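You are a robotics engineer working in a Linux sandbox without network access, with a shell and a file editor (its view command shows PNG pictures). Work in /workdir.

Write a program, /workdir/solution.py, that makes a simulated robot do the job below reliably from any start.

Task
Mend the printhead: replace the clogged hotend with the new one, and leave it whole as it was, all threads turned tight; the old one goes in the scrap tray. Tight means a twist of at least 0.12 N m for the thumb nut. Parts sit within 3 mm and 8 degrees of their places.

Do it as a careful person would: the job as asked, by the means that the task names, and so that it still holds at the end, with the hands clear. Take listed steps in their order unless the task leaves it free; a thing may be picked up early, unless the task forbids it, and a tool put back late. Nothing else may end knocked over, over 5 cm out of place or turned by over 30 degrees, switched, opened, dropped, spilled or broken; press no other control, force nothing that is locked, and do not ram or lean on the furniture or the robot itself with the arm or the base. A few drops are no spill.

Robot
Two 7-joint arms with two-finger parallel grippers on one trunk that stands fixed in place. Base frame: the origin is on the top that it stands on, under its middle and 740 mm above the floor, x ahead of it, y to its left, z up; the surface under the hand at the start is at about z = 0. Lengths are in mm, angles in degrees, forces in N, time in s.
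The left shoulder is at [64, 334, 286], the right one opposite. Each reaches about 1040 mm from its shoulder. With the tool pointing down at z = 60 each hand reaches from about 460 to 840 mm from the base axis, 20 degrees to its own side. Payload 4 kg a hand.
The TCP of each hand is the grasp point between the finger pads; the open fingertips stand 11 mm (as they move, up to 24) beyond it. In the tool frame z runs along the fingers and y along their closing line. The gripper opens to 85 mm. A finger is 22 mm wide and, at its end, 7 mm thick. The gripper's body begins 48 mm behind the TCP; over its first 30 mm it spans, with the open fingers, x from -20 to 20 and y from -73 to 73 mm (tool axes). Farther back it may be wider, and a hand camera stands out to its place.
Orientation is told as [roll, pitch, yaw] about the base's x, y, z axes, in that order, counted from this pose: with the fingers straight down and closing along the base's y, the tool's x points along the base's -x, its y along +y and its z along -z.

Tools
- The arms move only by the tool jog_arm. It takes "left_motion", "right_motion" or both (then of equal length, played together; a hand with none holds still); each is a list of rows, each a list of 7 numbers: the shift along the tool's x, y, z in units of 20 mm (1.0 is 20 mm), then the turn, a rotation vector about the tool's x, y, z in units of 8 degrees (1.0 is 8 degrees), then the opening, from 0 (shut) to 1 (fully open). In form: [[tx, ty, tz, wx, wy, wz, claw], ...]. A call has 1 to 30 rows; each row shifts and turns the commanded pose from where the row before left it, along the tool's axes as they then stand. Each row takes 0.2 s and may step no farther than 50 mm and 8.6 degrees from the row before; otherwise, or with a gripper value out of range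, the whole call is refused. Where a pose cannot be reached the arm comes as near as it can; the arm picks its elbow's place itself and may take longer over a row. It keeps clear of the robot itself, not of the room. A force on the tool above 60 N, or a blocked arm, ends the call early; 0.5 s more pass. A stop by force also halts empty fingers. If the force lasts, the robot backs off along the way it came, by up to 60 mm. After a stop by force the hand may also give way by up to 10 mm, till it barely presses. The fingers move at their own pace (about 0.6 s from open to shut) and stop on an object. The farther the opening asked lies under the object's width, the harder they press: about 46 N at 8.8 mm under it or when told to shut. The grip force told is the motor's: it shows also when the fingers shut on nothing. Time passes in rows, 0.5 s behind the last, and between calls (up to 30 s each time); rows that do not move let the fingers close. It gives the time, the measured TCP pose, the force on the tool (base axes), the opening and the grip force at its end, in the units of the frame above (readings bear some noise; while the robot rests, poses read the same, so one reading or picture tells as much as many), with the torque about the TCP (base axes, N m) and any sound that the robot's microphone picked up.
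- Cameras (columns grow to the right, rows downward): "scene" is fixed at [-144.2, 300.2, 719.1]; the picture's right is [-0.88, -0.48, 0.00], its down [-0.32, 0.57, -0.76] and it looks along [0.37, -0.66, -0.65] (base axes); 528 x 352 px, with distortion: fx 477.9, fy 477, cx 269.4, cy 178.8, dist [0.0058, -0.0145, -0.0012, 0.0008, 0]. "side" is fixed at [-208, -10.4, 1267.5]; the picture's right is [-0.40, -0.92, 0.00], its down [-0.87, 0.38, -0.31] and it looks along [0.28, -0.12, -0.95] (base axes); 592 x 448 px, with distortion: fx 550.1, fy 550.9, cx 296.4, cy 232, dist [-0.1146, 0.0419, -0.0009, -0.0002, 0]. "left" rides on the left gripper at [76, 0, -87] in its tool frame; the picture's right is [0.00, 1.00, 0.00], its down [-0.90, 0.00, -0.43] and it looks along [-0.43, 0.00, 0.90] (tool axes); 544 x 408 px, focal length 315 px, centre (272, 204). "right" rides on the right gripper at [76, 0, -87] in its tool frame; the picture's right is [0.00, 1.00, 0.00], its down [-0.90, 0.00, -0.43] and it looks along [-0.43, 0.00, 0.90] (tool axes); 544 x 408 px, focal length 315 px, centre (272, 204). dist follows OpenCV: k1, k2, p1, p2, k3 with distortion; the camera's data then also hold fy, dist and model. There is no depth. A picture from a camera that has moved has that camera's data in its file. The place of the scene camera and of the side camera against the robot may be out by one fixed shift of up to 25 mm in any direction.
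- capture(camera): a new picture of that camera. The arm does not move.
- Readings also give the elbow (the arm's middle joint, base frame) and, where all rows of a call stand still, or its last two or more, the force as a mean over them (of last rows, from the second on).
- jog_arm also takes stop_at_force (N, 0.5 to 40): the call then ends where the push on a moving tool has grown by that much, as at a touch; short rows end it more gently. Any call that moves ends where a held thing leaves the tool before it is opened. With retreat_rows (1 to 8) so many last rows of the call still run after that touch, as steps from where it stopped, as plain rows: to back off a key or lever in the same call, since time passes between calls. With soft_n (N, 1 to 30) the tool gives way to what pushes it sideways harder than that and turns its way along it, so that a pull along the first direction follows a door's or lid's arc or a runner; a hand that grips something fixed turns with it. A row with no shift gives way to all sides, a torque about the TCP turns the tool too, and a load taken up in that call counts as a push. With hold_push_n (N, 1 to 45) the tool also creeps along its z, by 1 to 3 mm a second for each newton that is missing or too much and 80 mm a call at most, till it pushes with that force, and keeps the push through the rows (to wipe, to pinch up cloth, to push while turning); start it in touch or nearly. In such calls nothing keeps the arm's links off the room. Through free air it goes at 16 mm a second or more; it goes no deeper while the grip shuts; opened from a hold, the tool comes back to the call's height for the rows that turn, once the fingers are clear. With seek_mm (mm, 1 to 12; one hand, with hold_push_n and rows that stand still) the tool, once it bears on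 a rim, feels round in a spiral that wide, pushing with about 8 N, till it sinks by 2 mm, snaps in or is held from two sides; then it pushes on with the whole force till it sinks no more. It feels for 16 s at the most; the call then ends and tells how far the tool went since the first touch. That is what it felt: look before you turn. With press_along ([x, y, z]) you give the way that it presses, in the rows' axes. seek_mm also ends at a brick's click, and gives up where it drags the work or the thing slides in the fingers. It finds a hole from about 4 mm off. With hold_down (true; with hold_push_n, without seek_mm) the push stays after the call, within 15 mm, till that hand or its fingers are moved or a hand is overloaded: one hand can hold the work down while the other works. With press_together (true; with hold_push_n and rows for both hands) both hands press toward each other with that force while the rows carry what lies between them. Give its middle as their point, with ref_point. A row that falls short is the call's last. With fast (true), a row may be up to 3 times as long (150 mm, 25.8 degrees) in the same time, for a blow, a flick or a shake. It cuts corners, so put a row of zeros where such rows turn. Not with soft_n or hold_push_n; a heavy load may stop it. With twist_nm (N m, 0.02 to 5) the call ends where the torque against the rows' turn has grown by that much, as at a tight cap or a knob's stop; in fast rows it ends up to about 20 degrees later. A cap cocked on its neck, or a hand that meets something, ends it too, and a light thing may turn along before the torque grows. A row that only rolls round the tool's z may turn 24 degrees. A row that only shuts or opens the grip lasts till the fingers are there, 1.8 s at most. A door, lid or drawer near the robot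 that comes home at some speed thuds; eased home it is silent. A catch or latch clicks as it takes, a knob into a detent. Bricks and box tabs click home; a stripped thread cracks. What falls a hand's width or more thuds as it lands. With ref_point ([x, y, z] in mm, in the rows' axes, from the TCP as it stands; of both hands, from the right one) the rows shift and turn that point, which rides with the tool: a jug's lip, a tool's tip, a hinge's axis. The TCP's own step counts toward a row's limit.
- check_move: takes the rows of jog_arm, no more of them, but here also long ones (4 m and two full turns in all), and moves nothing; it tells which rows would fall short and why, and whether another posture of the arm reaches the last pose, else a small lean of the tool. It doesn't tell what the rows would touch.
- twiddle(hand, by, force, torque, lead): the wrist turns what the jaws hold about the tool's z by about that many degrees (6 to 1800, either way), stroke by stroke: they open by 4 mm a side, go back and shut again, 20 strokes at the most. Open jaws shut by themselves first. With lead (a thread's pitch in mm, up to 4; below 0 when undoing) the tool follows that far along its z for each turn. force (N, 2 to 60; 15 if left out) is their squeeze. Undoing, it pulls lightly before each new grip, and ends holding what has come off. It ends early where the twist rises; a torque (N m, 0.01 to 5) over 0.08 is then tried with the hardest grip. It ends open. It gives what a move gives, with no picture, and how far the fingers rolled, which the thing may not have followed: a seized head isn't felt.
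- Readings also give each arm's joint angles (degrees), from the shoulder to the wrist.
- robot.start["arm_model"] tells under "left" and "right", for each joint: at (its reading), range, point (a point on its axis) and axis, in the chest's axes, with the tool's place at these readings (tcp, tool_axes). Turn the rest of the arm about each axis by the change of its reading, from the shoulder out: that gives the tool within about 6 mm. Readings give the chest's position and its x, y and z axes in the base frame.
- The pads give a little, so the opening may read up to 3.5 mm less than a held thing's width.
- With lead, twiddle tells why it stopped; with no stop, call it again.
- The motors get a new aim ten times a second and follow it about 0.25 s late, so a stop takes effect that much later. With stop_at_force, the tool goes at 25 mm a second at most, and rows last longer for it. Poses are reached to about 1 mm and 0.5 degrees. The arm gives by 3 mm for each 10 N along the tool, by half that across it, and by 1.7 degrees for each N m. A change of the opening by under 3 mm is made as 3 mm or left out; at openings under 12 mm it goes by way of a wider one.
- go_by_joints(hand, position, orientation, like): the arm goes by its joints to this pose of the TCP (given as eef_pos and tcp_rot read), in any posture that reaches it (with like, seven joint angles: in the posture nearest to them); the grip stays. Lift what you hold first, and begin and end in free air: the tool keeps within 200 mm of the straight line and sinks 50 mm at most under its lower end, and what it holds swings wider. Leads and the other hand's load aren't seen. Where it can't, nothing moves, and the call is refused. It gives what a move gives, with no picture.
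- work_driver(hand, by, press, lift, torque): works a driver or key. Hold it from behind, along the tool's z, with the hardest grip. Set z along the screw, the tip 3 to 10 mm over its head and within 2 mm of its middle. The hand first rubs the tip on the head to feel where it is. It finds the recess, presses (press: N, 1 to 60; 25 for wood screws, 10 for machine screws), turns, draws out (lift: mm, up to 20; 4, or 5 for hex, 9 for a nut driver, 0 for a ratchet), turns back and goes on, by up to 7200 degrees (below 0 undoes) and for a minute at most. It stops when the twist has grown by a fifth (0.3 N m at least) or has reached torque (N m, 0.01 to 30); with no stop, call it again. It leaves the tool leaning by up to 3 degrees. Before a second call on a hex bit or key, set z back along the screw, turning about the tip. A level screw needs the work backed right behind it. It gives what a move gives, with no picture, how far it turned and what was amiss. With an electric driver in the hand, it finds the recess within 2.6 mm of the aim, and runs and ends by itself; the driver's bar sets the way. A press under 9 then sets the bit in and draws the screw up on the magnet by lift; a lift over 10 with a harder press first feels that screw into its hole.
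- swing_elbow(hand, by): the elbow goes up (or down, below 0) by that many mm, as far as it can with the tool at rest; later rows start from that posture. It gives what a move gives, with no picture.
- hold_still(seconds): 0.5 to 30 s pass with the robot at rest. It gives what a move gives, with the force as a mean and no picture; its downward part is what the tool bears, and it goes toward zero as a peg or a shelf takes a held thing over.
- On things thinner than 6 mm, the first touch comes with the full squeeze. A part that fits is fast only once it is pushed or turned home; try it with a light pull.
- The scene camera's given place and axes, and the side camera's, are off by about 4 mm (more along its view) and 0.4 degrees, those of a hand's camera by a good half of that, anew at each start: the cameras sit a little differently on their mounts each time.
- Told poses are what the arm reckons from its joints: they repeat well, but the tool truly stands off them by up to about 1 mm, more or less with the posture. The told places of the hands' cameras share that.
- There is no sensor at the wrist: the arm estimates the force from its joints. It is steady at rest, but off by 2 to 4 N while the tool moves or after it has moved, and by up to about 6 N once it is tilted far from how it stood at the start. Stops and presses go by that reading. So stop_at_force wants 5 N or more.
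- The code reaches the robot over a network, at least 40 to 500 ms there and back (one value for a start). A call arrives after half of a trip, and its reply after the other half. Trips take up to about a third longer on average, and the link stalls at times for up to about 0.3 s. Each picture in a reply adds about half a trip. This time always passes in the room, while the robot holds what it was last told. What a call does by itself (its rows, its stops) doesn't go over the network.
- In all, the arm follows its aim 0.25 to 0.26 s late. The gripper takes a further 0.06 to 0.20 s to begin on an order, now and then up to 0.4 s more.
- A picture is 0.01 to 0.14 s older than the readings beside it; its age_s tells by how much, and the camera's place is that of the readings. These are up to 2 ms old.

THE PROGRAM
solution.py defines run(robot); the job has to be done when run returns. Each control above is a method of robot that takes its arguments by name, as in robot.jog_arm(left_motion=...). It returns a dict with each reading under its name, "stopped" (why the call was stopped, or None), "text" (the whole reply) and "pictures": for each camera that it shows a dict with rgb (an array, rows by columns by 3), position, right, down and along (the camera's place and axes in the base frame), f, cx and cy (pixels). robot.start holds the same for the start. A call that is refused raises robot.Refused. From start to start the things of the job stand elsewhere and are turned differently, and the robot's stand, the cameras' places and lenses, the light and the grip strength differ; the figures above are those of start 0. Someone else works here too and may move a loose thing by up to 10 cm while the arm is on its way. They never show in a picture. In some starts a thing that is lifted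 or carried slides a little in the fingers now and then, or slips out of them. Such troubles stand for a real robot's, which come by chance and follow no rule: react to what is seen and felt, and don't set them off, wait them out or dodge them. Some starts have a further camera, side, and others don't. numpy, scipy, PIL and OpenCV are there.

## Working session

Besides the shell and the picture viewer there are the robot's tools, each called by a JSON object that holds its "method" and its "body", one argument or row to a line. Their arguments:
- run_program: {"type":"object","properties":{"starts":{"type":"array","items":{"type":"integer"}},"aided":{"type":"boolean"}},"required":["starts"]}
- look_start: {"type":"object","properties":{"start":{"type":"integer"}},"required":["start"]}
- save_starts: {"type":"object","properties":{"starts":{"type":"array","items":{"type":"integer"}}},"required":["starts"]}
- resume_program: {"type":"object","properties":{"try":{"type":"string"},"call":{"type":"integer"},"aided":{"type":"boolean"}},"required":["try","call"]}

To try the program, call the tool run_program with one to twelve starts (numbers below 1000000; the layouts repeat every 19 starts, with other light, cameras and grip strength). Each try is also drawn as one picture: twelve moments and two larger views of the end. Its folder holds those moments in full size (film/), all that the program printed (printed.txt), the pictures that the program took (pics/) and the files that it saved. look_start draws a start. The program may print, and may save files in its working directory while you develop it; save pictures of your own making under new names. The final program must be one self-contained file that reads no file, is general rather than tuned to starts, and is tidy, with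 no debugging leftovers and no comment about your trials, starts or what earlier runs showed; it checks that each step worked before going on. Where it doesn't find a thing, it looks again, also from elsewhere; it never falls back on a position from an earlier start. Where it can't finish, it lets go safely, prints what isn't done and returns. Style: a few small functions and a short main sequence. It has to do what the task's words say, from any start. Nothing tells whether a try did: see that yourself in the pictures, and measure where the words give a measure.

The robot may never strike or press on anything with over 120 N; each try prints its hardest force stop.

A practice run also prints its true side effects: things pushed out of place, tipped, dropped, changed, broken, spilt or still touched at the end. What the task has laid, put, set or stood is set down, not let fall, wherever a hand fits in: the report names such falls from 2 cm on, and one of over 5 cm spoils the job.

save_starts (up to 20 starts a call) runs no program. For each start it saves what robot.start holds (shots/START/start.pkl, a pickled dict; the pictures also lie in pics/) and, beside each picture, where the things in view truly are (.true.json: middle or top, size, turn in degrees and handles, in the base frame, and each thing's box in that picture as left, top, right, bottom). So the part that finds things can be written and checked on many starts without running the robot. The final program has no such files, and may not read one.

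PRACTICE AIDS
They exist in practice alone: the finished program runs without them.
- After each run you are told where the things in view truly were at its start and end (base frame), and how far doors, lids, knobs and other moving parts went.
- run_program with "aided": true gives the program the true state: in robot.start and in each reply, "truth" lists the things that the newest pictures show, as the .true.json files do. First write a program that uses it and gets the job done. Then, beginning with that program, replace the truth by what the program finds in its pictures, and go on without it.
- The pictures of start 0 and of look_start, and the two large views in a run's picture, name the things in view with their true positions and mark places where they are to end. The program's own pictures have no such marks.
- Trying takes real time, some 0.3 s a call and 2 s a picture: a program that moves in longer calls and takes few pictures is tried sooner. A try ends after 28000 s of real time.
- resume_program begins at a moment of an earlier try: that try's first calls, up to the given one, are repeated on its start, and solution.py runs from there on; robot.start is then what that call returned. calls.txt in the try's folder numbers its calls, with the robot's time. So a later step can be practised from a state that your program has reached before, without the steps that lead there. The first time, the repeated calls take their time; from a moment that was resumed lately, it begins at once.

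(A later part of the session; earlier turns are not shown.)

```bash
cd /workdir && ls && ls src dev runs && wc -l src/* && cat src/a_geometry.py src/b_things.py
```

```text
dev
pics
runs
shots
solution.py
src
start0
v
dev:
aid.py
base.py
e1.py
e2.py
e3.py
e4.py
e5.py
e6.py
e7.py
e8.py
e9.py
ed.py
fake.py
lay.py
mk.sh
mont.py
ortho.py
p.sh
q.sh
sol.py
t1.py
t2.py
t3.py
t4.py
t5.py
t6.py
truthsee.py

runs:
002_start0
003_start0
004_start0
005_start1
005_start4
006_start0
007_start0
008_start0
009_start4
010_start20
010_start21
010_start22
010_start23
010_start26
010_start28
010_start30
010_start31
010_start33
010_start34
010_start36
010_start37
011_start0
012_start0
012_start17
012_start2
012_start4
013_start0
013_start17
013_start2
013_start4

src:
a_geometry.py
b_things.py
c_vision.py
d_arm.py
e_job.py
   74 src/a_geometry.py
   90 src/b_things.py
   68 src/c_vision.py
  122 src/d_arm.py
  432 src/e_job.py
  786 total
"""Replaces the printhead's clogged hotend.

Lengths are in mm and angles in degrees. A pose is a 4 x 4 matrix in the base frame. A part's frame lies at the middle
of its underside, x along its length; the fingers close along its y. The printhead's frame lies on the table under the
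middle of the fan cover, x towards the extruder.
"""
import itertools
from dataclasses import dataclass, field

import cv2
import numpy as np
from numpy.linalg import inv, norm
from scipy.optimize import minimize
from scipy.spatial.transform import Rotation


class Mishap(Exception):
    """A step went wrong in a way that another try may put right."""


class Stuck(Exception):
    """The job cannot be finished."""


# ---------------------------------------------------------------- poses

def shift(x=0.0, y=0.0, z=0.0):
    pose = np.eye(4)
    pose[:3, 3] = x, y, z
    return pose


def turn(axes, degrees):
    pose = np.eye(4)
    pose[:3, :3] = Rotation.from_euler(axes, degrees, degrees=True).as_matrix()
    return pose


def flat(x, y, z, yaw):
    return shift(x, y, z) @ turn("z", yaw)


def apply(pose, points):
    """The points moved by one pose, or by each of a stack of poses."""
    return points @ pose[..., :3, :3].swapaxes(-1, -2) + pose[..., None, :3, 3]


def rotvec(pose):
    return Rotation.from_matrix(pose[:3, :3]).as_rotvec(degrees=True)


def apart(a, b):
    """Distance and angle between two poses."""
    return norm(a[:3, 3] - b[:3, 3]), norm(rotvec(inv(a) @ b))


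def heading(pose):
    return np.degrees(np.arctan2(pose[1, 0], pose[0, 0]))


def wrap(degrees):
    return (degrees + 180) % 360 - 180


def outline(length, width, corner, z, x=0.0):
    """A level rectangle with rounded corners; a circle where the corners meet."""
    angles = np.radians(np.repeat([0, 90, 180, 270], 7) + np.tile(np.linspace(3, 87, 7), 4))
    rim = np.c_[np.cos(angles), np.sin(angles)]
    return np.c_[np.sign(rim) * [length / 2 - corner, width / 2 - corner] + corner * rim + [x, 0], np.full(28, z)]


DOWN = turn("x", 180)  # fingers down, the camera on the +x side


# ---------------------------------------------------------------- the things

@dataclass(frozen=True)
class Shape:
    size: tuple            # length, width, height
    corner: float          # radius of the upright edges
    colour: str
    holes: tuple = ()      # (x, side, corner radius) of what is not of that colour on the top
    opening: float = 0.0   # of the fingers on their way past it
    margin: float = 0.0    # the fingertips stay this far above its underside

    @property
    def round(self):
        return self.size[0] == 2 * self.corner


NUT = Shape((18, 18, 11), 9, "brass", ((0, 5.5, 2.75),), opening=28, margin=2)
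COVER = Shape((88, 46, 12), 3, "teal", ((0, 38, 19),), opening=58, margin=2)
CLAMP = Shape((84, 30, 5), 3, "black", opening=42, margin=1)
NEW_HOTEND = Shape((26, 22, 14), 0.5, "red", opening=29, margin=4.5)
OLD_HOTEND = Shape((26, 22, 14), 0.5, "grey", opening=29, margin=4.5)
TRAY = Shape((120, 90, 22), 8, "yellow")

STUD_Y = 34         # the studs stand this far to either side of the printhead's middle
NUT_TRAVEL = 4.8    # a nut that is off its thread rests this far above its seat
PITCH = 0.8         # of the thread
TIGHT = 0.12        # N m
TRAY_FLOOR = 4
BLOCK_X = -24.5     # the heater block's middle, from that of the heat sink
HEAD_BOXES = (      # x, y and z ranges: board, plate, feed block, extruder
    ((-65, 104), (-75, 75), (0, 10)), ((-25, 88), (-44, 44), (0, 36)),
    ((21, 48), (-8, 8), (0, 50)), ((48, 92), (-21, 21), (0, 80)))


@dataclass(eq=False)
class Part:
    name: str
    shape: Shape
    seat: np.ndarray = None    # its place in the printhead's frame
    pose: np.ndarray = None    # where it was last seen
    tried: list = field(default_factory=list)   # grasps that have failed


def solid(pose, x, y, z, radius=0.0):
    """An obstacle: a box of these ranges in the pose's frame, swollen by the radius."""
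    low, high = np.array([x, y, z], float).T
    return inv(pose @ shift(*(low + high) / 2)), (high - low) / 2, radius


def part_solid(part):
    length, width, height = part.shape.size
    return solid(part.pose, (-length / 2, length / 2), (-width / 2, width / 2), (0, height))


def distance_to(obstacle, points):
    frame, half, radius = obstacle
    beyond = np.abs(points @ frame[:3, :3].T + frame[:3, 3]) - half
    return norm(np.maximum(beyond, 0), axis=-1) + np.minimum(beyond.max(-1), 0) - radius


# ---------------------------------------------------------------- the hand's build

FULL_OPEN = 85.0
WRIST = 309.5                 # from the wrist joint to the TCP
SHOULDER_Z = 286
WRIST_RANGE = (250, 725)      # the wrist's distance from the shoulder
MAST = np.array([-25.0, 0.0])


def fingertip(gap):
    """How far the fingertips stand beyond the TCP."""
    return np.interp(gap, (0, 18, 30, 46, 60, 85), (23.9, 24.1, 23.6, 21.7, 19.0, 11.1))


def hand_balls(gap):
    """Balls that fill the hand and the wrist: rows of x, y, z and radius in the tool frame."""
    half, tip = gap / 2, fingertip(gap)
    finger = [(7, half + 3.5, tip - 4, 3.5), (-7, half + 3.5, tip - 4, 3.5), (0, half + 7, tip - 25, 9),
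              (0, half + 20, tip - 55, 17), (0, 42 + gap / 8, -65, 20)]
    body = [(0, 0, -90, 40), (80, 0, -100, 24)] + [(0, 0, -z, 46) for z in (140, 195, 250, WRIST)]
    return np.array(finger + [(x, -y, z, r) for x, y, z, r in finger] + body)


def grasp(shape, yaw, pitch=0, roll=0):
    """The tool's pose in the part's frame. Pitch leans it about the closing line, roll across that."""
    dip = 7 * abs(np.sin(np.radians(pitch))) + (shape.opening / 2 + 3) * abs(np.sin(np.radians(roll)))
    lean = turn("ZYX", (yaw, pitch, roll))
    return shift(z=shape.margin + 4 + dip) @ lean @ shift(z=fingertip(shape.size[1]) - 4) @ DOWN
```

```bash
cd /workdir && cat src/c_vision.py src/d_arm.py
```

```text
# ---------------------------------------------------------------- seeing

CAMERA = shift(76, 0, -87) @ turn("y", -25.5) @ turn("z", 90)   # in the tool frame: x right, y down, z along the view
CELL = 4
TABLE = np.dstack(np.meshgrid(np.arange(-100, 460, CELL), np.arange(-720, 320, CELL)) + (np.zeros((260, 140)),))


class View:
    """One picture of a hand's camera."""

    def __init__(self, picture, gap, error):
        self.picture, self.gap, self.error = picture, gap, error
        self.rgb = picture["rgb"].astype(np.float32)
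        told = shift(*picture["position"])
        told[:3, :3] = Rotation.from_matrix([picture[axis] for axis in ("right", "down", "along")]).as_matrix().T
        self.tcp = told @ inv(CAMERA)
        self.camera = self.tcp @ shift(*error) @ CAMERA

    def corrected(self, error):
        return View(self.picture, self.gap, error)

    def pixels(self, points, camera=None):
        camera = self.camera if camera is None else camera
        local = (points - camera[:3, 3]) @ camera[:3, :3]
        scale = self.picture["f"] / np.maximum(local[..., 2:], 1)
        return (local[..., :2] * scale + [self.picture["cx"] - 0.5, self.picture["cy"] - 0.5]).astype(np.float32)

    def clear(self):
        """1 where the fingers do not hide the scene."""
        mask = np.ones(self.rgb.shape[:2], np.float32)
        half, tip = self.gap / 2, fingertip(self.gap)
        finger = np.array([(12, half - 2, tip + 1), (-12, half - 2, tip + 1), (12, half + 12, tip), (-20, half - 4, -40),
                           (20, half + 36, tip - 45), (20, 85, -70), (20, half - 4, -60), (-20, 85, -70)])
        for side in (1, -1):
            corners = self.pixels(finger * [1, side, 1], shift(*self.error) @ CAMERA)
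            cv2.fillConvexPoly(mask, cv2.convexHull(corners).astype(np.int32), 0)
        mask[-30:] = 0
        return mask


def sample(image, pixels):
    return cv2.remap(image, pixels[..., 0], pixels[..., 1], cv2.INTER_LINEAR)


def camera_error(views):
    return np.zeros(3)


def wood(view):
    """1 where the picture shows bare table."""
    rgb = cv2.GaussianBlur(view.rgb, (0, 0), 0.9) + 5
    red, green, blue = rgb.transpose(2, 0, 1)
    warm = (red > green) & (blue < 0.85 * green) & (green > 60)
    usual = np.median(rgb[warm], axis=0)
    redness, blueness = np.log(red / green * usual[1] / usual[0]), np.log(blue / green * usual[1] / usual[2])
    return ((np.abs(redness) < 0.17) & (blueness < 0.5 * np.log(usual[1] / usual[2])) & (blueness > -0.35)
            & (green > 0.4 * usual[1])).astype(np.float32)


def bare_table(views):
    """Which cells of the table are bare, each judged by the view from the most nearly overhead."""
    bare = np.array([sample(wood(view), view.pixels(TABLE)) > 0.6 for view in views])
    distance = [norm(TABLE - view.camera[:3, 3], axis=-1) + 1e4 * (sample(view.clear(), view.pixels(TABLE)) < 1)
                for view in views]
    chosen = np.take_along_axis(bare, np.argmin(distance, axis=0)[None], axis=0)[0] & (np.min(distance, axis=0) < 1e4)
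    return cv2.medianBlur(chosen.astype(np.uint8), 3) > 0


# ---------------------------------------------------------------- one arm

TRAVEL_Z = 125   # the TCP's least height on the way: what hangs from it clears the printhead


def above(pose, z=TRAVEL_Z):
    return shift(z=max(0.0, z - pose[2, 3])) @ pose


class Arm:
    """Moves one arm. Ways run in polar coordinates about its base, so that they never wind up the last joint."""

    def __init__(self, robot, side, hub, rest, lookouts):
        self.robot, self.side = robot, side
        self.base = np.add(robot.start["arm_model"][side]["point"][0], robot.start["chest position"])[:2]
        self.hub = self.polar(shift(*hub, 0) @ DOWN)[:2]   # free air in which to turn the hand
        self.rest = flat(*rest) @ DOWN
        self.lookouts = [flat(*place) @ DOWN for place in lookouts]
        self.camera_error = np.zeros(3)
        self.read(robot.start)
        self.aim, self.opening = self.tcp, FULL_OPEN

    def read(self, reply):
        side = self.side
        self.tcp = shift(*reply[f"{side}_eef_pos"]) @ turn("xyz", reply[f"{side}_tcp_rot"]) @ turn("y", 180)
        self.gap, self.twist = reply[f"{side}_finger_gap"], reply[f"{side}_ft_torque"][2]
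        self.stopped = reply["stopped"]

    def polar(self, pose):
        """Radius, bearing, height, two leans and the spin, which is 0 with the camera facing away from the base."""
        x, y = pose[:2, 3] - self.base
        bearing = np.degrees(np.arctan2(y, x))
        angles = Rotation.from_matrix((turn("z", -bearing) @ pose @ DOWN)[:3, :3]).as_euler("XYZ", degrees=True)
        return np.array([np.hypot(x, y), bearing, pose[2, 3], *angles])

    def from_polar(self, q):
        return flat(*self.base, q[2], q[1]) @ shift(q[0]) @ turn("XYZ", q[3:]) @ DOWN

    def steps(self, way, stride, swing):
        """Poses from the present aim along the way, at most a stride and a swing apart."""
        poses, a = [], self.polar(self.aim)
        for b in map(self.polar, way):
            if abs(wrap(b[5] - a[5])) < 45:
                b[5] = a[5] + wrap(b[5] - a[5])
            probes = [self.from_polar(q) for q in np.linspace(a, b, 9)]
            need = 8 * max(max(np.divide(apart(*pair), (stride, swing))) for pair in zip(probes, probes[1:]))
            poses += [self.from_polar(q) for q in np.linspace(a, b, int(np.ceil(need - 1e-3)) + 1)[1:]]
            a = b
        return poses or [self.aim]

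    def rows(self, poses, opening):
        moves = [inv(a) @ b for a, b in zip([self.aim] + poses, poses)]
        rows = [np.r_[move[:3, 3] / 20, rotvec(move) / 8, opening / FULL_OPEN].round(5).tolist() for move in moves]
        return {f"{self.side}_motion": rows}

    def can_follow(self, poses, opening):
        try:
            return "every row is in reach" in self.robot.check_move(**self.rows(poses, opening))["text"]
        except self.robot.Refused:
            return False

    def play(self, poses, **options):
        """Runs through the poses; tells whether that went to the end."""
        for first in range(0, len(poses), 30):
            chunk = poses[first:first + 30]
            self.read(self.robot.jog_arm(**self.rows(chunk, self.opening), **options))
            self.aim = self.tcp if self.stopped else chunk[-1]
            if self.stopped:
                return False
        return True

    def move(self, way):
        """A move through free air."""
        arrived = self.play(self.steps(way, 35, 8.3))
        if not arrived or np.any(np.greater(apart(self.tcp, self.aim), (7, 4))):
            self.aim = self.tcp
            raise Mishap(f"the {self.side} arm did not arrive ({self.stopped or 'it fell short'})")

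    def route(self, goal, opening):
        """A way up, across and down to the goal that keeps clear of the robot, or None."""
        start, end = above(self.aim), above(goal)
        high = max(start[2, 3], end[2, 3])
        by_hub = [self.from_polar(np.r_[self.hub, self.polar(pose)[2:]]) for pose in (start, end)]
        for way in ([above(start, high), above(end, high), end], [start, *by_hub, end]):
            if self.can_follow(self.steps(way + [goal], 200, 120), opening):
                return way
        return None

    def approach(self, goal, opening=None):
        """Goes to the goal or, if that lies low, to the travel height over it."""
        opening = self.opening if opening is None else opening
        way = self.route(goal, opening)
        if way is None:
            raise Mishap(f"the {self.side} arm finds no way")
        self.opening = opening
        self.move(way)

    def feel_to(self, goal, force=7):
        """Moves gently towards the goal until the tool is there or meets something; tells how much is left."""
        near = shift(z=np.clip(self.aim[2, 3] - goal[2, 3], 0, 12)) @ goal
        if self.play(self.steps([near], 5, 2), stop_at_force=force + 1):
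            self.play(self.steps([goal], 2, 2), stop_at_force=force)
        return apart(self.tcp, goal)[0]

    def set_fingers(self, opening):
        self.opening = opening
        self.play([self.aim])

    def by_joints(self, pose, joints):
        angles = Rotation.from_matrix((pose @ turn("y", 180))[:3, :3]).as_euler("xyz", degrees=True)
        self.read(self.robot.go_by_joints(hand=self.side, position=pose[:3, 3].tolist(),
                                          orientation=angles.tolist(), like=list(joints)))
        self.aim = self.tcp

    def look(self):
        """A picture, taken in free air. The aim is set right here if a press has left it off the tool."""
        self.play([self.aim])
        if apart(self.tcp, self.aim)[0] > 1.3:
            self.aim = self.tcp
        return View(self.robot.capture(camera=self.side)["pictures"][self.side], self.gap, self.camera_error)
```

```bash
cd /workdir && cat src/e_job.py
```

```text
# ---------------------------------------------------------------- the work

RIGHT_FOLDED = shift(-77, -650.5, 266.6) @ turn("xyz", (-1.9, 3.4, 9.9)) @ turn("y", 180)
RIGHT_FOLDED_JOINTS = (0, -25, 90, 110, 30, 70, -90)   # leaning back, out of the left arm's way
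RIGHT_REST_JOINTS = (-90, 0, 0, 110, 0, 70, 0)
LEANS = (0, 8, -8, 15, -15, 22, -22, 30, -30, 38, -38)


class Bench:
    """Knows where the things are and handles them, with one arm at a time; the left one where it can."""

    def __init__(self, robot):
        self.left = Arm(robot, "left", hub=(190, -80), rest=(250, 230, 390, 0),
                        lookouts=((240, -130, 330, 0), (120, -130, 330, 0), (240, 50, 330, 0)))
        self.right = Arm(robot, "right", hub=(225, -490), rest=(60, -580, 330, -90),
                         lookouts=((285, -420, 350, -20), (60, -580, 330, -90)))
        self.arm = self.right
        self.nuts = [Part(f"{side} thumb nut", NUT, shift(0, y, 67)) for side, y in (("left", STUD_Y), ("right", -STUD_Y))]
        self.cover = Part("fan cover", COVER, flat(0, 0, 55, 90))
        self.clamp = Part("hotend clamp", CLAMP, flat(0, 0, 50, 90))
        self.old = Part("clogged hotend", OLD_HOTEND, shift(z=36))
        self.new = Part("new hotend", NEW_HOTEND, shift(z=36))
        self.tray = Part("scrap tray", TRAY)
        self.parts = [*self.nuts, self.cover, self.clamp, self.old, self.new, self.tray]
        self.head = self.bare = None
        self.held = self.hold = None    # the part in the fingers, and the tool's pose in its frame

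    def use(self, arm):
        if arm is not self.arm:
            self.arm.approach(self.arm.rest, FULL_OPEN)
            if arm is self.left:
                self.right.by_joints(RIGHT_FOLDED, RIGHT_FOLDED_JOINTS)
            else:
                self.right.by_joints(self.right.rest, RIGHT_REST_JOINTS)
            self.arm = arm

    # ---- finding things

    def survey(self, arm):
        self.use(arm)
        views = []
        for pose in arm.lookouts:
            arm.approach(pose, FULL_OPEN)
            views.append(arm.look())
        arm.camera_error = camera_error(views)
        return [view.corrected(arm.camera_error) for view in views]

    def take_stock(self):
        """Lifts the hands clear of the leaflet, looks the table over and measures where the printhead is."""
        for arm in (self.left, self.right):
            arm.move([above(arm.aim, 320)])
        views = self.survey(self.right) + self.survey(self.left)
        self.bare = bare_table(views)
        self.head = find_head(views)
        if self.head is None:
            raise Stuck("the printhead is not to be seen")
        for part in self.parts:
            part.pose = self.best_sight(part, views) if part in (self.new, self.tray) else self.head @ part.seat
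        close = [self.look_at(self.head @ shift(z=67), yaw) for yaw in (0, -90)]
        self.head = refine(close, COVER, self.cover.pose)[0] @ inv(self.cover.seat)
        for part in self.parts:
            if part not in (self.new, self.tray):
                part.pose = self.head @ part.seat
            elif part.pose is None:
                self.search(part)

    def look_at(self, pose, yaw=0, height=90):
        """A picture of a place from near by, the camera as close to the given side as is comfortable."""
        tools = [flat(*pose[:2, 3], max(TRAVEL_Z, pose[2, 3] + height), yaw + more) @ shift(x, y) @ DOWN
                 for more in range(0, 360, 30) for x in (10, 50, 90) for y in (0, 40, -40)]
        extra = [abs(wrap(heading(tool) - yaw)) / 10 + apart(tool, pose)[0] / 10 for tool in tools]
        cost = self.strain(self.arm, np.array(tools), 60) + extra
        for index in np.argsort(cost)[:8]:
            if np.isfinite(cost[index]) and self.arm.route(tools[index], 60):
                self.arm.approach(tools[index], 60)
                return self.arm.look()
        raise Mishap("no place from which to look")

    def best_sight(self, part, views):
        others = [other for other in self.parts if other is not part and other.pose is not None]
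        return sight(views, part, self.head, others)

    def search(self, part):
        """Looks for a part: around where it was, then from all lookouts."""
        last, part.pose = part.pose, None
        for yaw in () if last is None else (0, -90, 90):
            try:
                part.pose = self.best_sight(part, [self.look_at(last, yaw, height=170)])
            except Mishap:
                break
            if part.pose is not None:
                return
        for arm in (self.left, self.right):
            part.pose = self.best_sight(part, self.survey(arm))
            if part.pose is not None:
                return
        raise Stuck(f"the {part.name} is not to be seen")

    # ---- choosing grasps and places

    def strain(self, arm, tools, opening, touching=()):
        """How awkward each tool pose is: near an obstacle, at the end of the reach or of the last joint's range."""
        balls = hand_balls(opening)
        centres = apply(tools, balls[:, :3])
        posts = [solid(shift(*a.base), (0, 0), (0, 0), (0, SHOULDER_Z), 66) for a in (self.left, self.right)]
        posts.append(solid(shift(*MAST), (0, 0), (0, 0), (0, 200), 50))
        things = [solid(self.head, *box) for box in HEAD_BOXES]
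        things += [part_solid(part) for part in self.parts
                   if part.pose is not None and part not in touching and part is not self.held]
        cost = np.zeros(len(tools))
        for obstacles, wanted, least in ((posts, 3, -12), (things, 3, -5)):
            room = np.min([distance_to(obstacle, centres) - balls[:, 3] for obstacle in obstacles], axis=(0, 2))
            cost += np.where(room < least, np.inf, 2 * np.maximum(0, wanted - room))
        reach = norm(centres[:, -1] - [*arm.base, SHOULDER_Z], axis=1)
        spare = np.minimum(reach - WRIST_RANGE[0], WRIST_RANGE[1] - reach)
        spin = np.abs([arm.polar(tool)[5] for tool in tools])
        return cost + np.where(spare < 0, np.inf, np.maximum(0, 20 - spare)) + np.maximum(0, spin - 135) / 2

    def free_places(self, part):
        """Poses on bare table, near the printhead and within reach of both arms."""
        spread = np.hypot(*part.shape.size[:2]) / 2
        room = cv2.distanceTransform(self.bare.astype(np.uint8), cv2.DIST_L2, 5) * CELL - max(48, spread + 12)
        for obstacle in [solid(self.head, *HEAD_BOXES[0])] + [part_solid(other) for other in self.parts
                                                               if other is not part and other.pose is not None]:
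            room = np.minimum(room, distance_to(obstacle, TABLE) - spread - 28)
        for arm in (self.left, self.right):
            radius = norm(TABLE[..., :2] - arm.base, axis=-1)
            room = np.minimum(room, np.minimum(radius - 245, 670 - radius))
        room = np.minimum(room, norm(TABLE[..., :2] - MAST, axis=-1) - 150)
        merit = 10 * np.minimum(room, 5) - norm(TABLE - self.head[:3, 3], axis=-1)
        merit[room < -15] = -np.inf
        places = []
        while len(places) < 12 and np.isfinite(merit.max()):
            spot = TABLE[np.unravel_index(merit.argmax(), merit.shape)]
            places += [(len(places) * 2 + abs(more) / 30, flat(*spot, heading(part.pose) + more))
                       for more in (0, 90, -90, 180)]
            merit[norm(TABLE - spot, axis=-1) < 50] = -np.inf
        return places

    def tray_places(self, part):
        return [(abs(x) / 4, self.tray.pose @ flat(x, 0, TRAY_FLOOR, yaw) @ shift(12))
                for x in (0, 18, -18) for yaw in range(0, 360, 45)]

    def seat_places(self, part):
        if part.shape.round:
            return [(0, self.head @ part.seat @ flat(0, 0, NUT_TRAVEL, yaw)) for yaw in range(0, 360, 20)]
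        return [(0, self.head @ part.seat)]

    def ranked_places(self, arm, part, hold, places):
        """(cost, place) for the places that suit this hold, the best first."""
        if not places:
            return []
        tools = np.array([place @ hold for _, place in places])
        costs = self.strain(arm, tools, part.shape.opening, (part, self.tray)) + [cost for cost, _ in places]
        return [(costs[i], places[i][1]) for i in np.argsort(costs) if np.isfinite(costs[i])]

    def ranked_grasps(self, arm, part, places, rough):
        """(cost, grasp, hold, place), the best first. A rough grasp comes askew and shifts the part into the hold."""
        shape, options = part.shape, []
        askew = [(0, 0)]
        if rough:
            askew = list(itertools.product((0,) if shape.round else (0, 20, -20, 35, -35), (0, 10, -10, 18, -18)))
        for yaw, pitch in itertools.product(range(0, 360, 30 if shape.round else 180), LEANS if rough else LEANS[:7]):
            hold = grasp(shape, yaw, pitch)
            for end_cost, place in self.ranked_places(arm, part, hold, places)[:1]:
                grasps = np.array([grasp(shape, yaw + skew, pitch, roll) for skew, roll in askew])
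                costs = self.strain(arm, part.pose @ grasps, shape.opening, (part,)) + end_cost + abs(pitch)
                for cost, one, (skew, roll) in zip(costs, grasps, askew):
                    failures = sum(np.allclose(one, failed) for failed in part.tried)
                    options.append((cost + abs(skew) + 3 * abs(roll) + 12 * failures, one, hold, place))
        return sorted((option for option in options if np.isfinite(option[0])), key=lambda option: option[0])

    def choose_grasp(self, part, places, arms, rough=False):
        """A grasp that serves both the part's pose and one of the places, or None. Changes arms where that helps."""
        for arm in arms:
            options = self.ranked_grasps(arm, part, places(part), rough)
            if options:
                self.use(arm)
            for _, one, hold, place in options[:30 if rough else 8]:
                if all(arm.route(tool, part.shape.opening + 4) for tool in (part.pose @ one, place @ hold)):
                    return one, hold
        return None

    # ---- picking and placing

    def check_grip(self, part):
        if abs(self.arm.gap - part.shape.size[1]) > 3:
            self.held = None
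            raise Mishap(f"the {part.name} is not in the fingers")

    def pick(self, part, one, hold):
        arm = self.arm
        arm.approach(part.pose @ one, part.shape.opening)
        if not self.is_there(part, arm.look()):
            raise Mishap(f"the {part.name} is not where it was")
        part.tried.append(one)
        goal = part.pose @ one
        arm.move([above(goal)])
        if arm.feel_to(goal) > 2 and arm.feel_to(goal) > 2:
            raise Mishap(f"the fingers met something beside the {part.name}")
        arm.set_fingers(0)
        self.check_grip(part)
        self.held, self.hold = part, hold
        self.lift()
        part.tried.clear()

    def lift(self):
        goal = above(self.arm.aim)
        for force in (8, 14):
            if self.arm.feel_to(goal, force) < 4:
                break
            self.check_grip(self.held)
        else:
            raise Mishap(f"the {self.held.name} does not come free")
        self.check_grip(self.held)

    def is_there(self, part, view):
        """Measures the part's pose anew; tells whether it is still about where it was."""
        seen = follow(view, part)
        if seen is None:
            return False
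        part.pose = seen
        return True

    def put(self, places, fitted=False):
        """Sets the held part down at the best of the places; a fitted one is felt onto its studs or into its pocket."""
        arm, part = self.arm, self.held
        options = self.ranked_places(arm, part, self.hold, places(part))[:8]
        place = next((place for _, place in options if arm.route(place @ self.hold, part.shape.opening)), None)
        if place is None:
            raise Mishap(f"no place suits this hold on the {part.name}")
        arm.approach(place @ self.hold)
        view = arm.look()
        self.check_grip(part)
        if places == self.tray_places:
            before = self.tray.pose
            if not self.is_there(self.tray, view) or apart(before, self.tray.pose)[0] > 10:
                raise Mishap("the scrap tray is not where it was")
        self.hold = hold_seen(view, part.shape, self.hold)
        goal = place @ self.hold
        arm.approach(goal)
        self.set_down(goal, fitted)
        arm.set_fingers(part.shape.opening)
        self.held, part.pose = None, place
        arm.move([above(arm.aim)])
        if not self.is_there(part, arm.look()) or fitted and not self.is_seated(part):
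            raise Mishap(f"the {part.name} did not stay in its place")

    def set_down(self, goal, fitted):
        arm, part = self.arm, self.held
        for attempt in range(3):
            arm.feel_to(shift(z=-4) @ goal)
            self.check_grip(part)
            if fitted and arm.tcp[2, 3] > goal[2, 3] + 1.5:
                arm.play([arm.aim] * 3, hold_push_n=8, seek_mm=3)
                self.check_grip(part)
            if arm.tcp[2, 3] < goal[2, 3] + (2 if fitted else 4):
                return
        raise Mishap(f"the {part.name} does not go down into its place")

    def is_seated(self, part):
        distance, angle = apart(shift(z=-part.pose[2, 3] + part.seat[2, 3]) @ part.pose, self.head @ part.seat)
        return distance < 2.5 and (part.shape.round or angle < 5)

    def recover(self, part):
        """After a mishap: back up, lay down what is held, and find the part again."""
        arm = self.arm
        if self.held is not None and abs(arm.gap - part.shape.size[1]) > 3:
            self.held = None
        if self.held is None:
            part.pose = flat(*arm.tcp[:2, 3], 0, heading(part.pose))
            arm.opening = max(arm.opening, part.shape.opening)
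        arm.move([above(arm.aim)])
        if self.held is not None:
            self.put(self.free_places)
        else:
            self.search(part)
        if part is self.old:
            self.search(self.tray)

    def bring(self, part, places, fitted=False):
        """Takes the part to one of the places, by way of the table where no single grasp serves both ends."""
        troubled = False
        for _ in range(10):
            try:
                if troubled:
                    self.recover(part)
                    troubled = False
                if self.held is None:
                    both = (self.left, self.right)
                    direct = self.choose_grasp(part, places, both[:1] if fitted else both)
                    choice = direct or self.choose_grasp(part, self.free_places, both, rough=not self.is_seated(part))
                    if choice is None:
                        raise Stuck(f"the {part.name} is out of reach")
                    self.pick(part, *choice)
                    if not direct and places != self.free_places:
                        self.put(self.free_places)
                        continue
                return self.put(places, fitted)
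            except Mishap as why:
                print(f"trying again: {why}")
                troubled = True
        raise Stuck(f"the {part.name} could not be brought to its place")

    # ---- the thumb nuts

    def reach_for(self, nut):
        """Opens the fingers round the nut. Gives the tool's poses over the longest comfortable stroke, anticlockwise."""
        self.use(self.left)
        arm, stud, options = self.arm, self.head @ nut.seat, []
        for pitch in LEANS[:7]:
            step = 7.5 if pitch else 22.5
            tools = np.array([stud @ grasp(NUT, yaw, pitch) for yaw in np.arange(0, 720, step)])
            costs = self.strain(arm, tools, NUT.opening, self.parts)
            for stroke, first in itertools.product((270, 180, 135, 90), range(0, len(tools) // 2, round(22.5 / step))):
                part = slice(first, first + round(stroke / step) + 1)
                effort = (5 + 0.4 * stroke / step) * 360 / stroke
                options.append((effort + abs(pitch) / 2 + costs[part].max(), list(tools[part])))
        for cost, sweep in sorted(options, key=lambda option: option[0])[:12]:
            middle = len(sweep) // 2
            if np.isfinite(cost) and all(arm.route(sweep[i], NUT.opening) for i in (0, middle, -1)):
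                arm.approach(sweep[middle], NUT.opening)
                arm.look()
                if arm.feel_to(sweep[middle]) > 2 and arm.feel_to(sweep[middle]) > 2:
                    raise Mishap(f"the fingers met something beside the {nut.name}")
                return sweep
        raise Stuck(f"no room to turn the {nut.name}")

    def stroke(self, nut, sweep, press=0.0):
        """Goes to the sweep's beginning with open fingers, grips the nut and turns it; tells how far."""
        arm = self.arm
        arm.set_fingers(NUT.opening)
        here = int(np.argmin([apart(arm.aim, pose)[1] for pose in sweep]))
        if not arm.play([sweep[here]] + sweep[here::-1]):
            raise Mishap(f"the hand met something beside the {nut.name}")
        arm.set_fingers(0)
        self.check_grip(nut)
        pressed = [shift(z=-press) @ pose for pose in sweep]
        arm.play(pressed, twist_nm=0.4)
        return int(np.argmin([apart(arm.aim, pose)[1] for pose in sweep])) * apart(*sweep[:2])[1]

    def comes_off(self):
        """Pulls lightly on the gripped nut."""
        start = self.arm.tcp[2, 3]
        self.arm.feel_to(shift(z=6) @ self.arm.aim, force=6)
        return self.arm.tcp[2, 3] > start + 3

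    def unscrew(self, nut):
        """Turns the nut off its thread and lifts it from the stud; tells how far it was turned."""
        sweep, turned = self.reach_for(nut), 0.0
        while turned < 12 * 360:
            rise = shift(z=min(NUT_TRAVEL, PITCH * turned / 360))
            turned += max(30, self.stroke(nut, [rise @ pose for pose in sweep]))
            nut.pose = self.head @ nut.seat @ flat(0, 0, NUT_TRAVEL, 0)
            hold = inv(nut.pose) @ self.arm.aim
            if self.comes_off():
                self.held, self.hold = nut, hold
                return turned
        raise Stuck(f"the {nut.name} does not come off")

    def felt_twist(self, sweep):
        """The twist that the nut bears under the hardest grip: the mean reading with the fingers shut, less that open."""
        arm, means = self.arm, []
        axis = shift(*self.nut_axis(sweep))
        for opening in (NUT.opening, 0):
            arm.set_fingers(NUT.opening)
            here = int(np.argmin([apart(arm.aim, pose)[1] for pose in sweep]))
            arm.play([sweep[here]] + sweep[here::-1])
            arm.set_fingers(opening)
            readings = []
            for _ in range(8):
                arm.play([axis @ turn("z", -6) @ inv(axis) @ arm.aim])
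                readings.append(arm.twist)
            means.append(np.mean(readings))
        return means[1] - means[0]

    def nut_axis(self, sweep):
        return min(((self.head @ nut.seat)[:3, 3] for nut in self.nuts), key=lambda p: norm(p - sweep[0][:3, 3]))

    def screw_down(self, nut, degrees):
        """Turns the nut down its thread by about that much, and on until it is tight; tells whether it is."""
        sweep, turned, tight = self.reach_for(nut)[::-1], 0.0, False
        if degrees:
            for _ in range(4):
                turned = self.stroke(nut, sweep, press=1)
                if not self.comes_off():
                    break
            else:
                raise Mishap(f"the {nut.name} does not catch its thread")
        for _ in range(4):
            while turned < degrees:
                turned += max(30, self.stroke(nut, sweep, press=0.5))
            tight = self.felt_twist(sweep) >= TIGHT
            if tight:
                break
            degrees = turned + 270
        self.arm.set_fingers(NUT.opening)
        self.arm.move([above(self.arm.aim)])
        nut.pose = self.head @ nut.seat
        return tight

    def stand_clear(self):
        self.use(self.left)
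        self.left.approach(self.left.rest, FULL_OPEN)


def mend(bench):
    bench.take_stock()
    turns = {}
    for nut in bench.nuts:
        turns[nut] = bench.unscrew(nut)
        bench.lift()
        bench.bring(nut, bench.free_places)
    for part in (bench.cover, bench.clamp):
        bench.bring(part, bench.free_places)
    bench.bring(bench.old, bench.tray_places)
    for part in (bench.new, bench.clamp, bench.cover):
        bench.bring(part, bench.seat_places, fitted=True)
    for nut in bench.nuts:
        bench.bring(nut, bench.seat_places, fitted=True)
        print(nut.name, bench.screw_down(nut, turns[nut]))
    for nut in bench.nuts:
        print(nut.name, bench.screw_down(nut, 0))
    bench.stand_clear()


def run(robot):
    bench = Bench(robot)
    try:
        mend(bench)
    except (Stuck, Mishap) as why:
        print("not done:", why)
```

```bash
cd /workdir && cat dev/aid.py dev/truthsee.py dev/mk.sh; cat runs/013_start4/printed.txt | head -40; wc runs/013_start*/log.txt
```

```text
# ================= development wrapper =================
import pickle, functools, traceback
np.set_printoptions(precision=1, suppress=True, linewidth=200)
LOG = open('log.txt', 'w'); STATE = dict(n=0, t=0, truth=[])
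def log(*a): print('%6.1f' % STATE['t'], *a, file=LOG, flush=True)
NAMES = {NUT: 'thumb nut', COVER: 'fan cover', CLAMP: 'hotend clamp', NEW_HOTEND: 'new hotend', OLD_HOTEND: 'clogged hotend', TRAY: 'scrap tray'}
def true_poses(truth, shape):
    out = []
    for t in truth:
        if t['name'] == NAMES[shape]:
            c = t['centre']; hot = 'hotend' in t['name'] and 'clamp' not in t['name']
            p = flat(c[0], c[1], t['foot_top_z'][0], t['yaw'] + 90 * hot) @ shift(12 * hot)
            out.append((p, t['tilt']))
    return out
def P(p): return None if p is None else '(%.1f %.1f %.1f y%.1f t%.0f)' % (*p[:3, 3], heading(p), np.degrees(np.arccos(min(1, abs(p[2, 2])))))
def brief(truth): return ' '.join('%s%s/%d/%d' % (t['name'].split()[-1][:5] if 'hotend' not in t['name'] or 'clamp' in t['name'] else t['name'][:3], [int(v) for v in t['centre']], t['yaw'], t['tilt']) for t in truth if t['name'] in NAMES.values())
class Spy:
    def __init__(s, r): s.r = r; s.start = r.start; s.Refused = r.Refused
    def __getattr__(s, name):
        def call(**k):
            try: o = getattr(s.r, name)(**k)
            except s.r.Refused as e: log('  REFUSED', name, str(e)[:200]); raise
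            STATE['t'] = o.get('time_s', STATE['t']); STATE['truth'] = o.get('truth') or STATE['truth']
            side = 'right' if 'right_motion' in k or 'right' in (k.get('hand'), k.get('camera')) else 'left'
            if name == 'check_move':
                if 'every row' not in o['text']: log('    chk', o['text'][o['text'].find('('):][:90])
            elif name != 'capture':
                opts = {a: b for a, b in k.items() if 'motion' not in a and a not in ('position', 'orientation', 'like')}
                log('    ', name[:3], side[0], len(k.get(side + '_motion', [])), opts or '', o[side + '_eef_pos'], o[side + '_tcp_rot'], 'g', o[side + '_finger_gap'], o[side + '_grip_force'], 'F', o[side + '_force'], 'T', o[side + '_ft_torque'][2], 'q', [int(v) for v in o[side + '_joint angles']], (o['stopped'] or '')[:110], {a: b for a, b in o.items() if 'sound' in a or 'hear' in a} or '')
            else:
                STATE['n'] += 1; pic = o['pictures'][side]; pic['truth'] = o.get('truth', []); pic['n'] = STATE['n']
                log('   pic', STATE['n'], brief(pic['truth']))
            return o
        return call
_look = Arm.look
def look(self):
    v = _look(self); b = STATE['bench']
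    pickle.dump(dict(picture=v.picture, tcp=v.tcp, gap=v.gap, error=v.error, side=self.side, held=b.held and b.held.name, hold=b.hold, head=b.head, poses={p.name: p.pose for p in b.parts}), open('v%03d.pkl' % v.picture['n'], 'wb'))
    return v
Arm.look = look
def traced(cls, name):
    f = getattr(cls, name)
    def g(self, *a, **k):
        log('>', name, *[getattr(x, 'name', getattr(x, '__name__', getattr(x, 'side', P(x) if isinstance(x, np.ndarray) else ''))) for x in a], k or '')
        try: r = f(self, *a, **k)
        except (Mishap, Stuck) as e: log('<', name, '!!', e, '|', brief(STATE['truth'])); raise
        if isinstance(r, (float, bool, np.floating, np.bool_)): log('<', name, r, '|', brief([t for t in STATE['truth'] if 'nut' in t['name']]) if name in ('felt_twist', 'stroke') else '')
        return r
    setattr(cls, name, g)
for _n in 'take_stock search pick put set_down recover bring reach_for unscrew felt_twist screw_down stroke'.split(): traced(Bench, _n)
_run = run
_init = Bench.__init__
def init(self, robot): _init(self, robot); STATE['bench'] = self
Bench.__init__ = init
def run(robot):
    try: _run(Spy(robot))
    except Exception: log(traceback.format_exc()); print(traceback.format_exc()[-600:])

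def nearest_truth(views, part, others=()):
    c = [p for v in views for p, tilt in true_poses(v.picture['truth'], part.shape)]
    c = [p for p in c if not any(o.shape is part.shape and apart(o.pose, p)[0] < 12 for o in others)]
    if not c: return None
    if part.pose is None: return c[0]
    p = min(c, key=lambda p: apart(p, part.pose)[0])
    if part.shape.round: return flat(*p[:3, 3], heading(part.pose))
    if part.shape in (COVER, CLAMP, TRAY) and abs(wrap(heading(p) - heading(part.pose))) > 90: p = p @ turn('z', 180)
    return p
def sight(views, part, head, others): return nearest_truth(views, part, others)
def follow(view, part):
    p = nearest_truth([view], part)
    return p if p is not None and apart(p, part.pose)[0] < 15 and apart(p, part.pose)[1] < 20 else None
def find_head(views):
    p = nearest_truth(views, Part('', COVER)); return flat(*p[:2, 3], 0, 0)
def refine(views, shape, pose): return pose, 1
def hold_seen(view, shape, hold):
    guess = view.tcp @ inv(hold); p = nearest_truth([view], Part('', shape, pose=guess))
    if p is None: return hold
    d = (inv(view.tcp) @ p)[:3, 3] - inv(hold)[:3, 3]; log('   in hand off', d)
    return inv(shift(d[0], 0, d[2]) @ inv(hold)) if norm(d) > 2.5 else hold
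cd /workdir; cat src/*.py > dev/sol.py
case $1 in truth) cat dev/sol.py dev/aid.py dev/truthsee.py;; spy) cat dev/sol.py dev/aid.py;; *) cat dev/sol.py;; esac > solution.py
python -m pyflakes solution.py 2>/dev/null | head; python -c "import solution" && rm -f log.txt
trying again: the clogged hotend is not in the fingers
trying again: the clogged hotend is not in the fingers
trying again: the clogged hotend is not in the fingers
trying again: the clogged hotend is not in the fingers
trying again: the clogged hotend is not in the fingers
trying again: the clogged hotend is not in the fingers
trying again: the clogged hotend is not in the fingers
trying again: the clogged hotend is not in the fingers
trying again: the clogged hotend is not in the fingers
trying again: the clogged hotend is not in the fingers
not done: the clogged hotend could not be brought to its place
  1066  27391 147447 runs/013_start0/log.txt
   581  14349  77256 runs/013_start17/log.txt
  1031  26386 142351 runs/013_start2/log.txt
   748  18125  99212 runs/013_start4/log.txt
  3426  86251 466266 total
```

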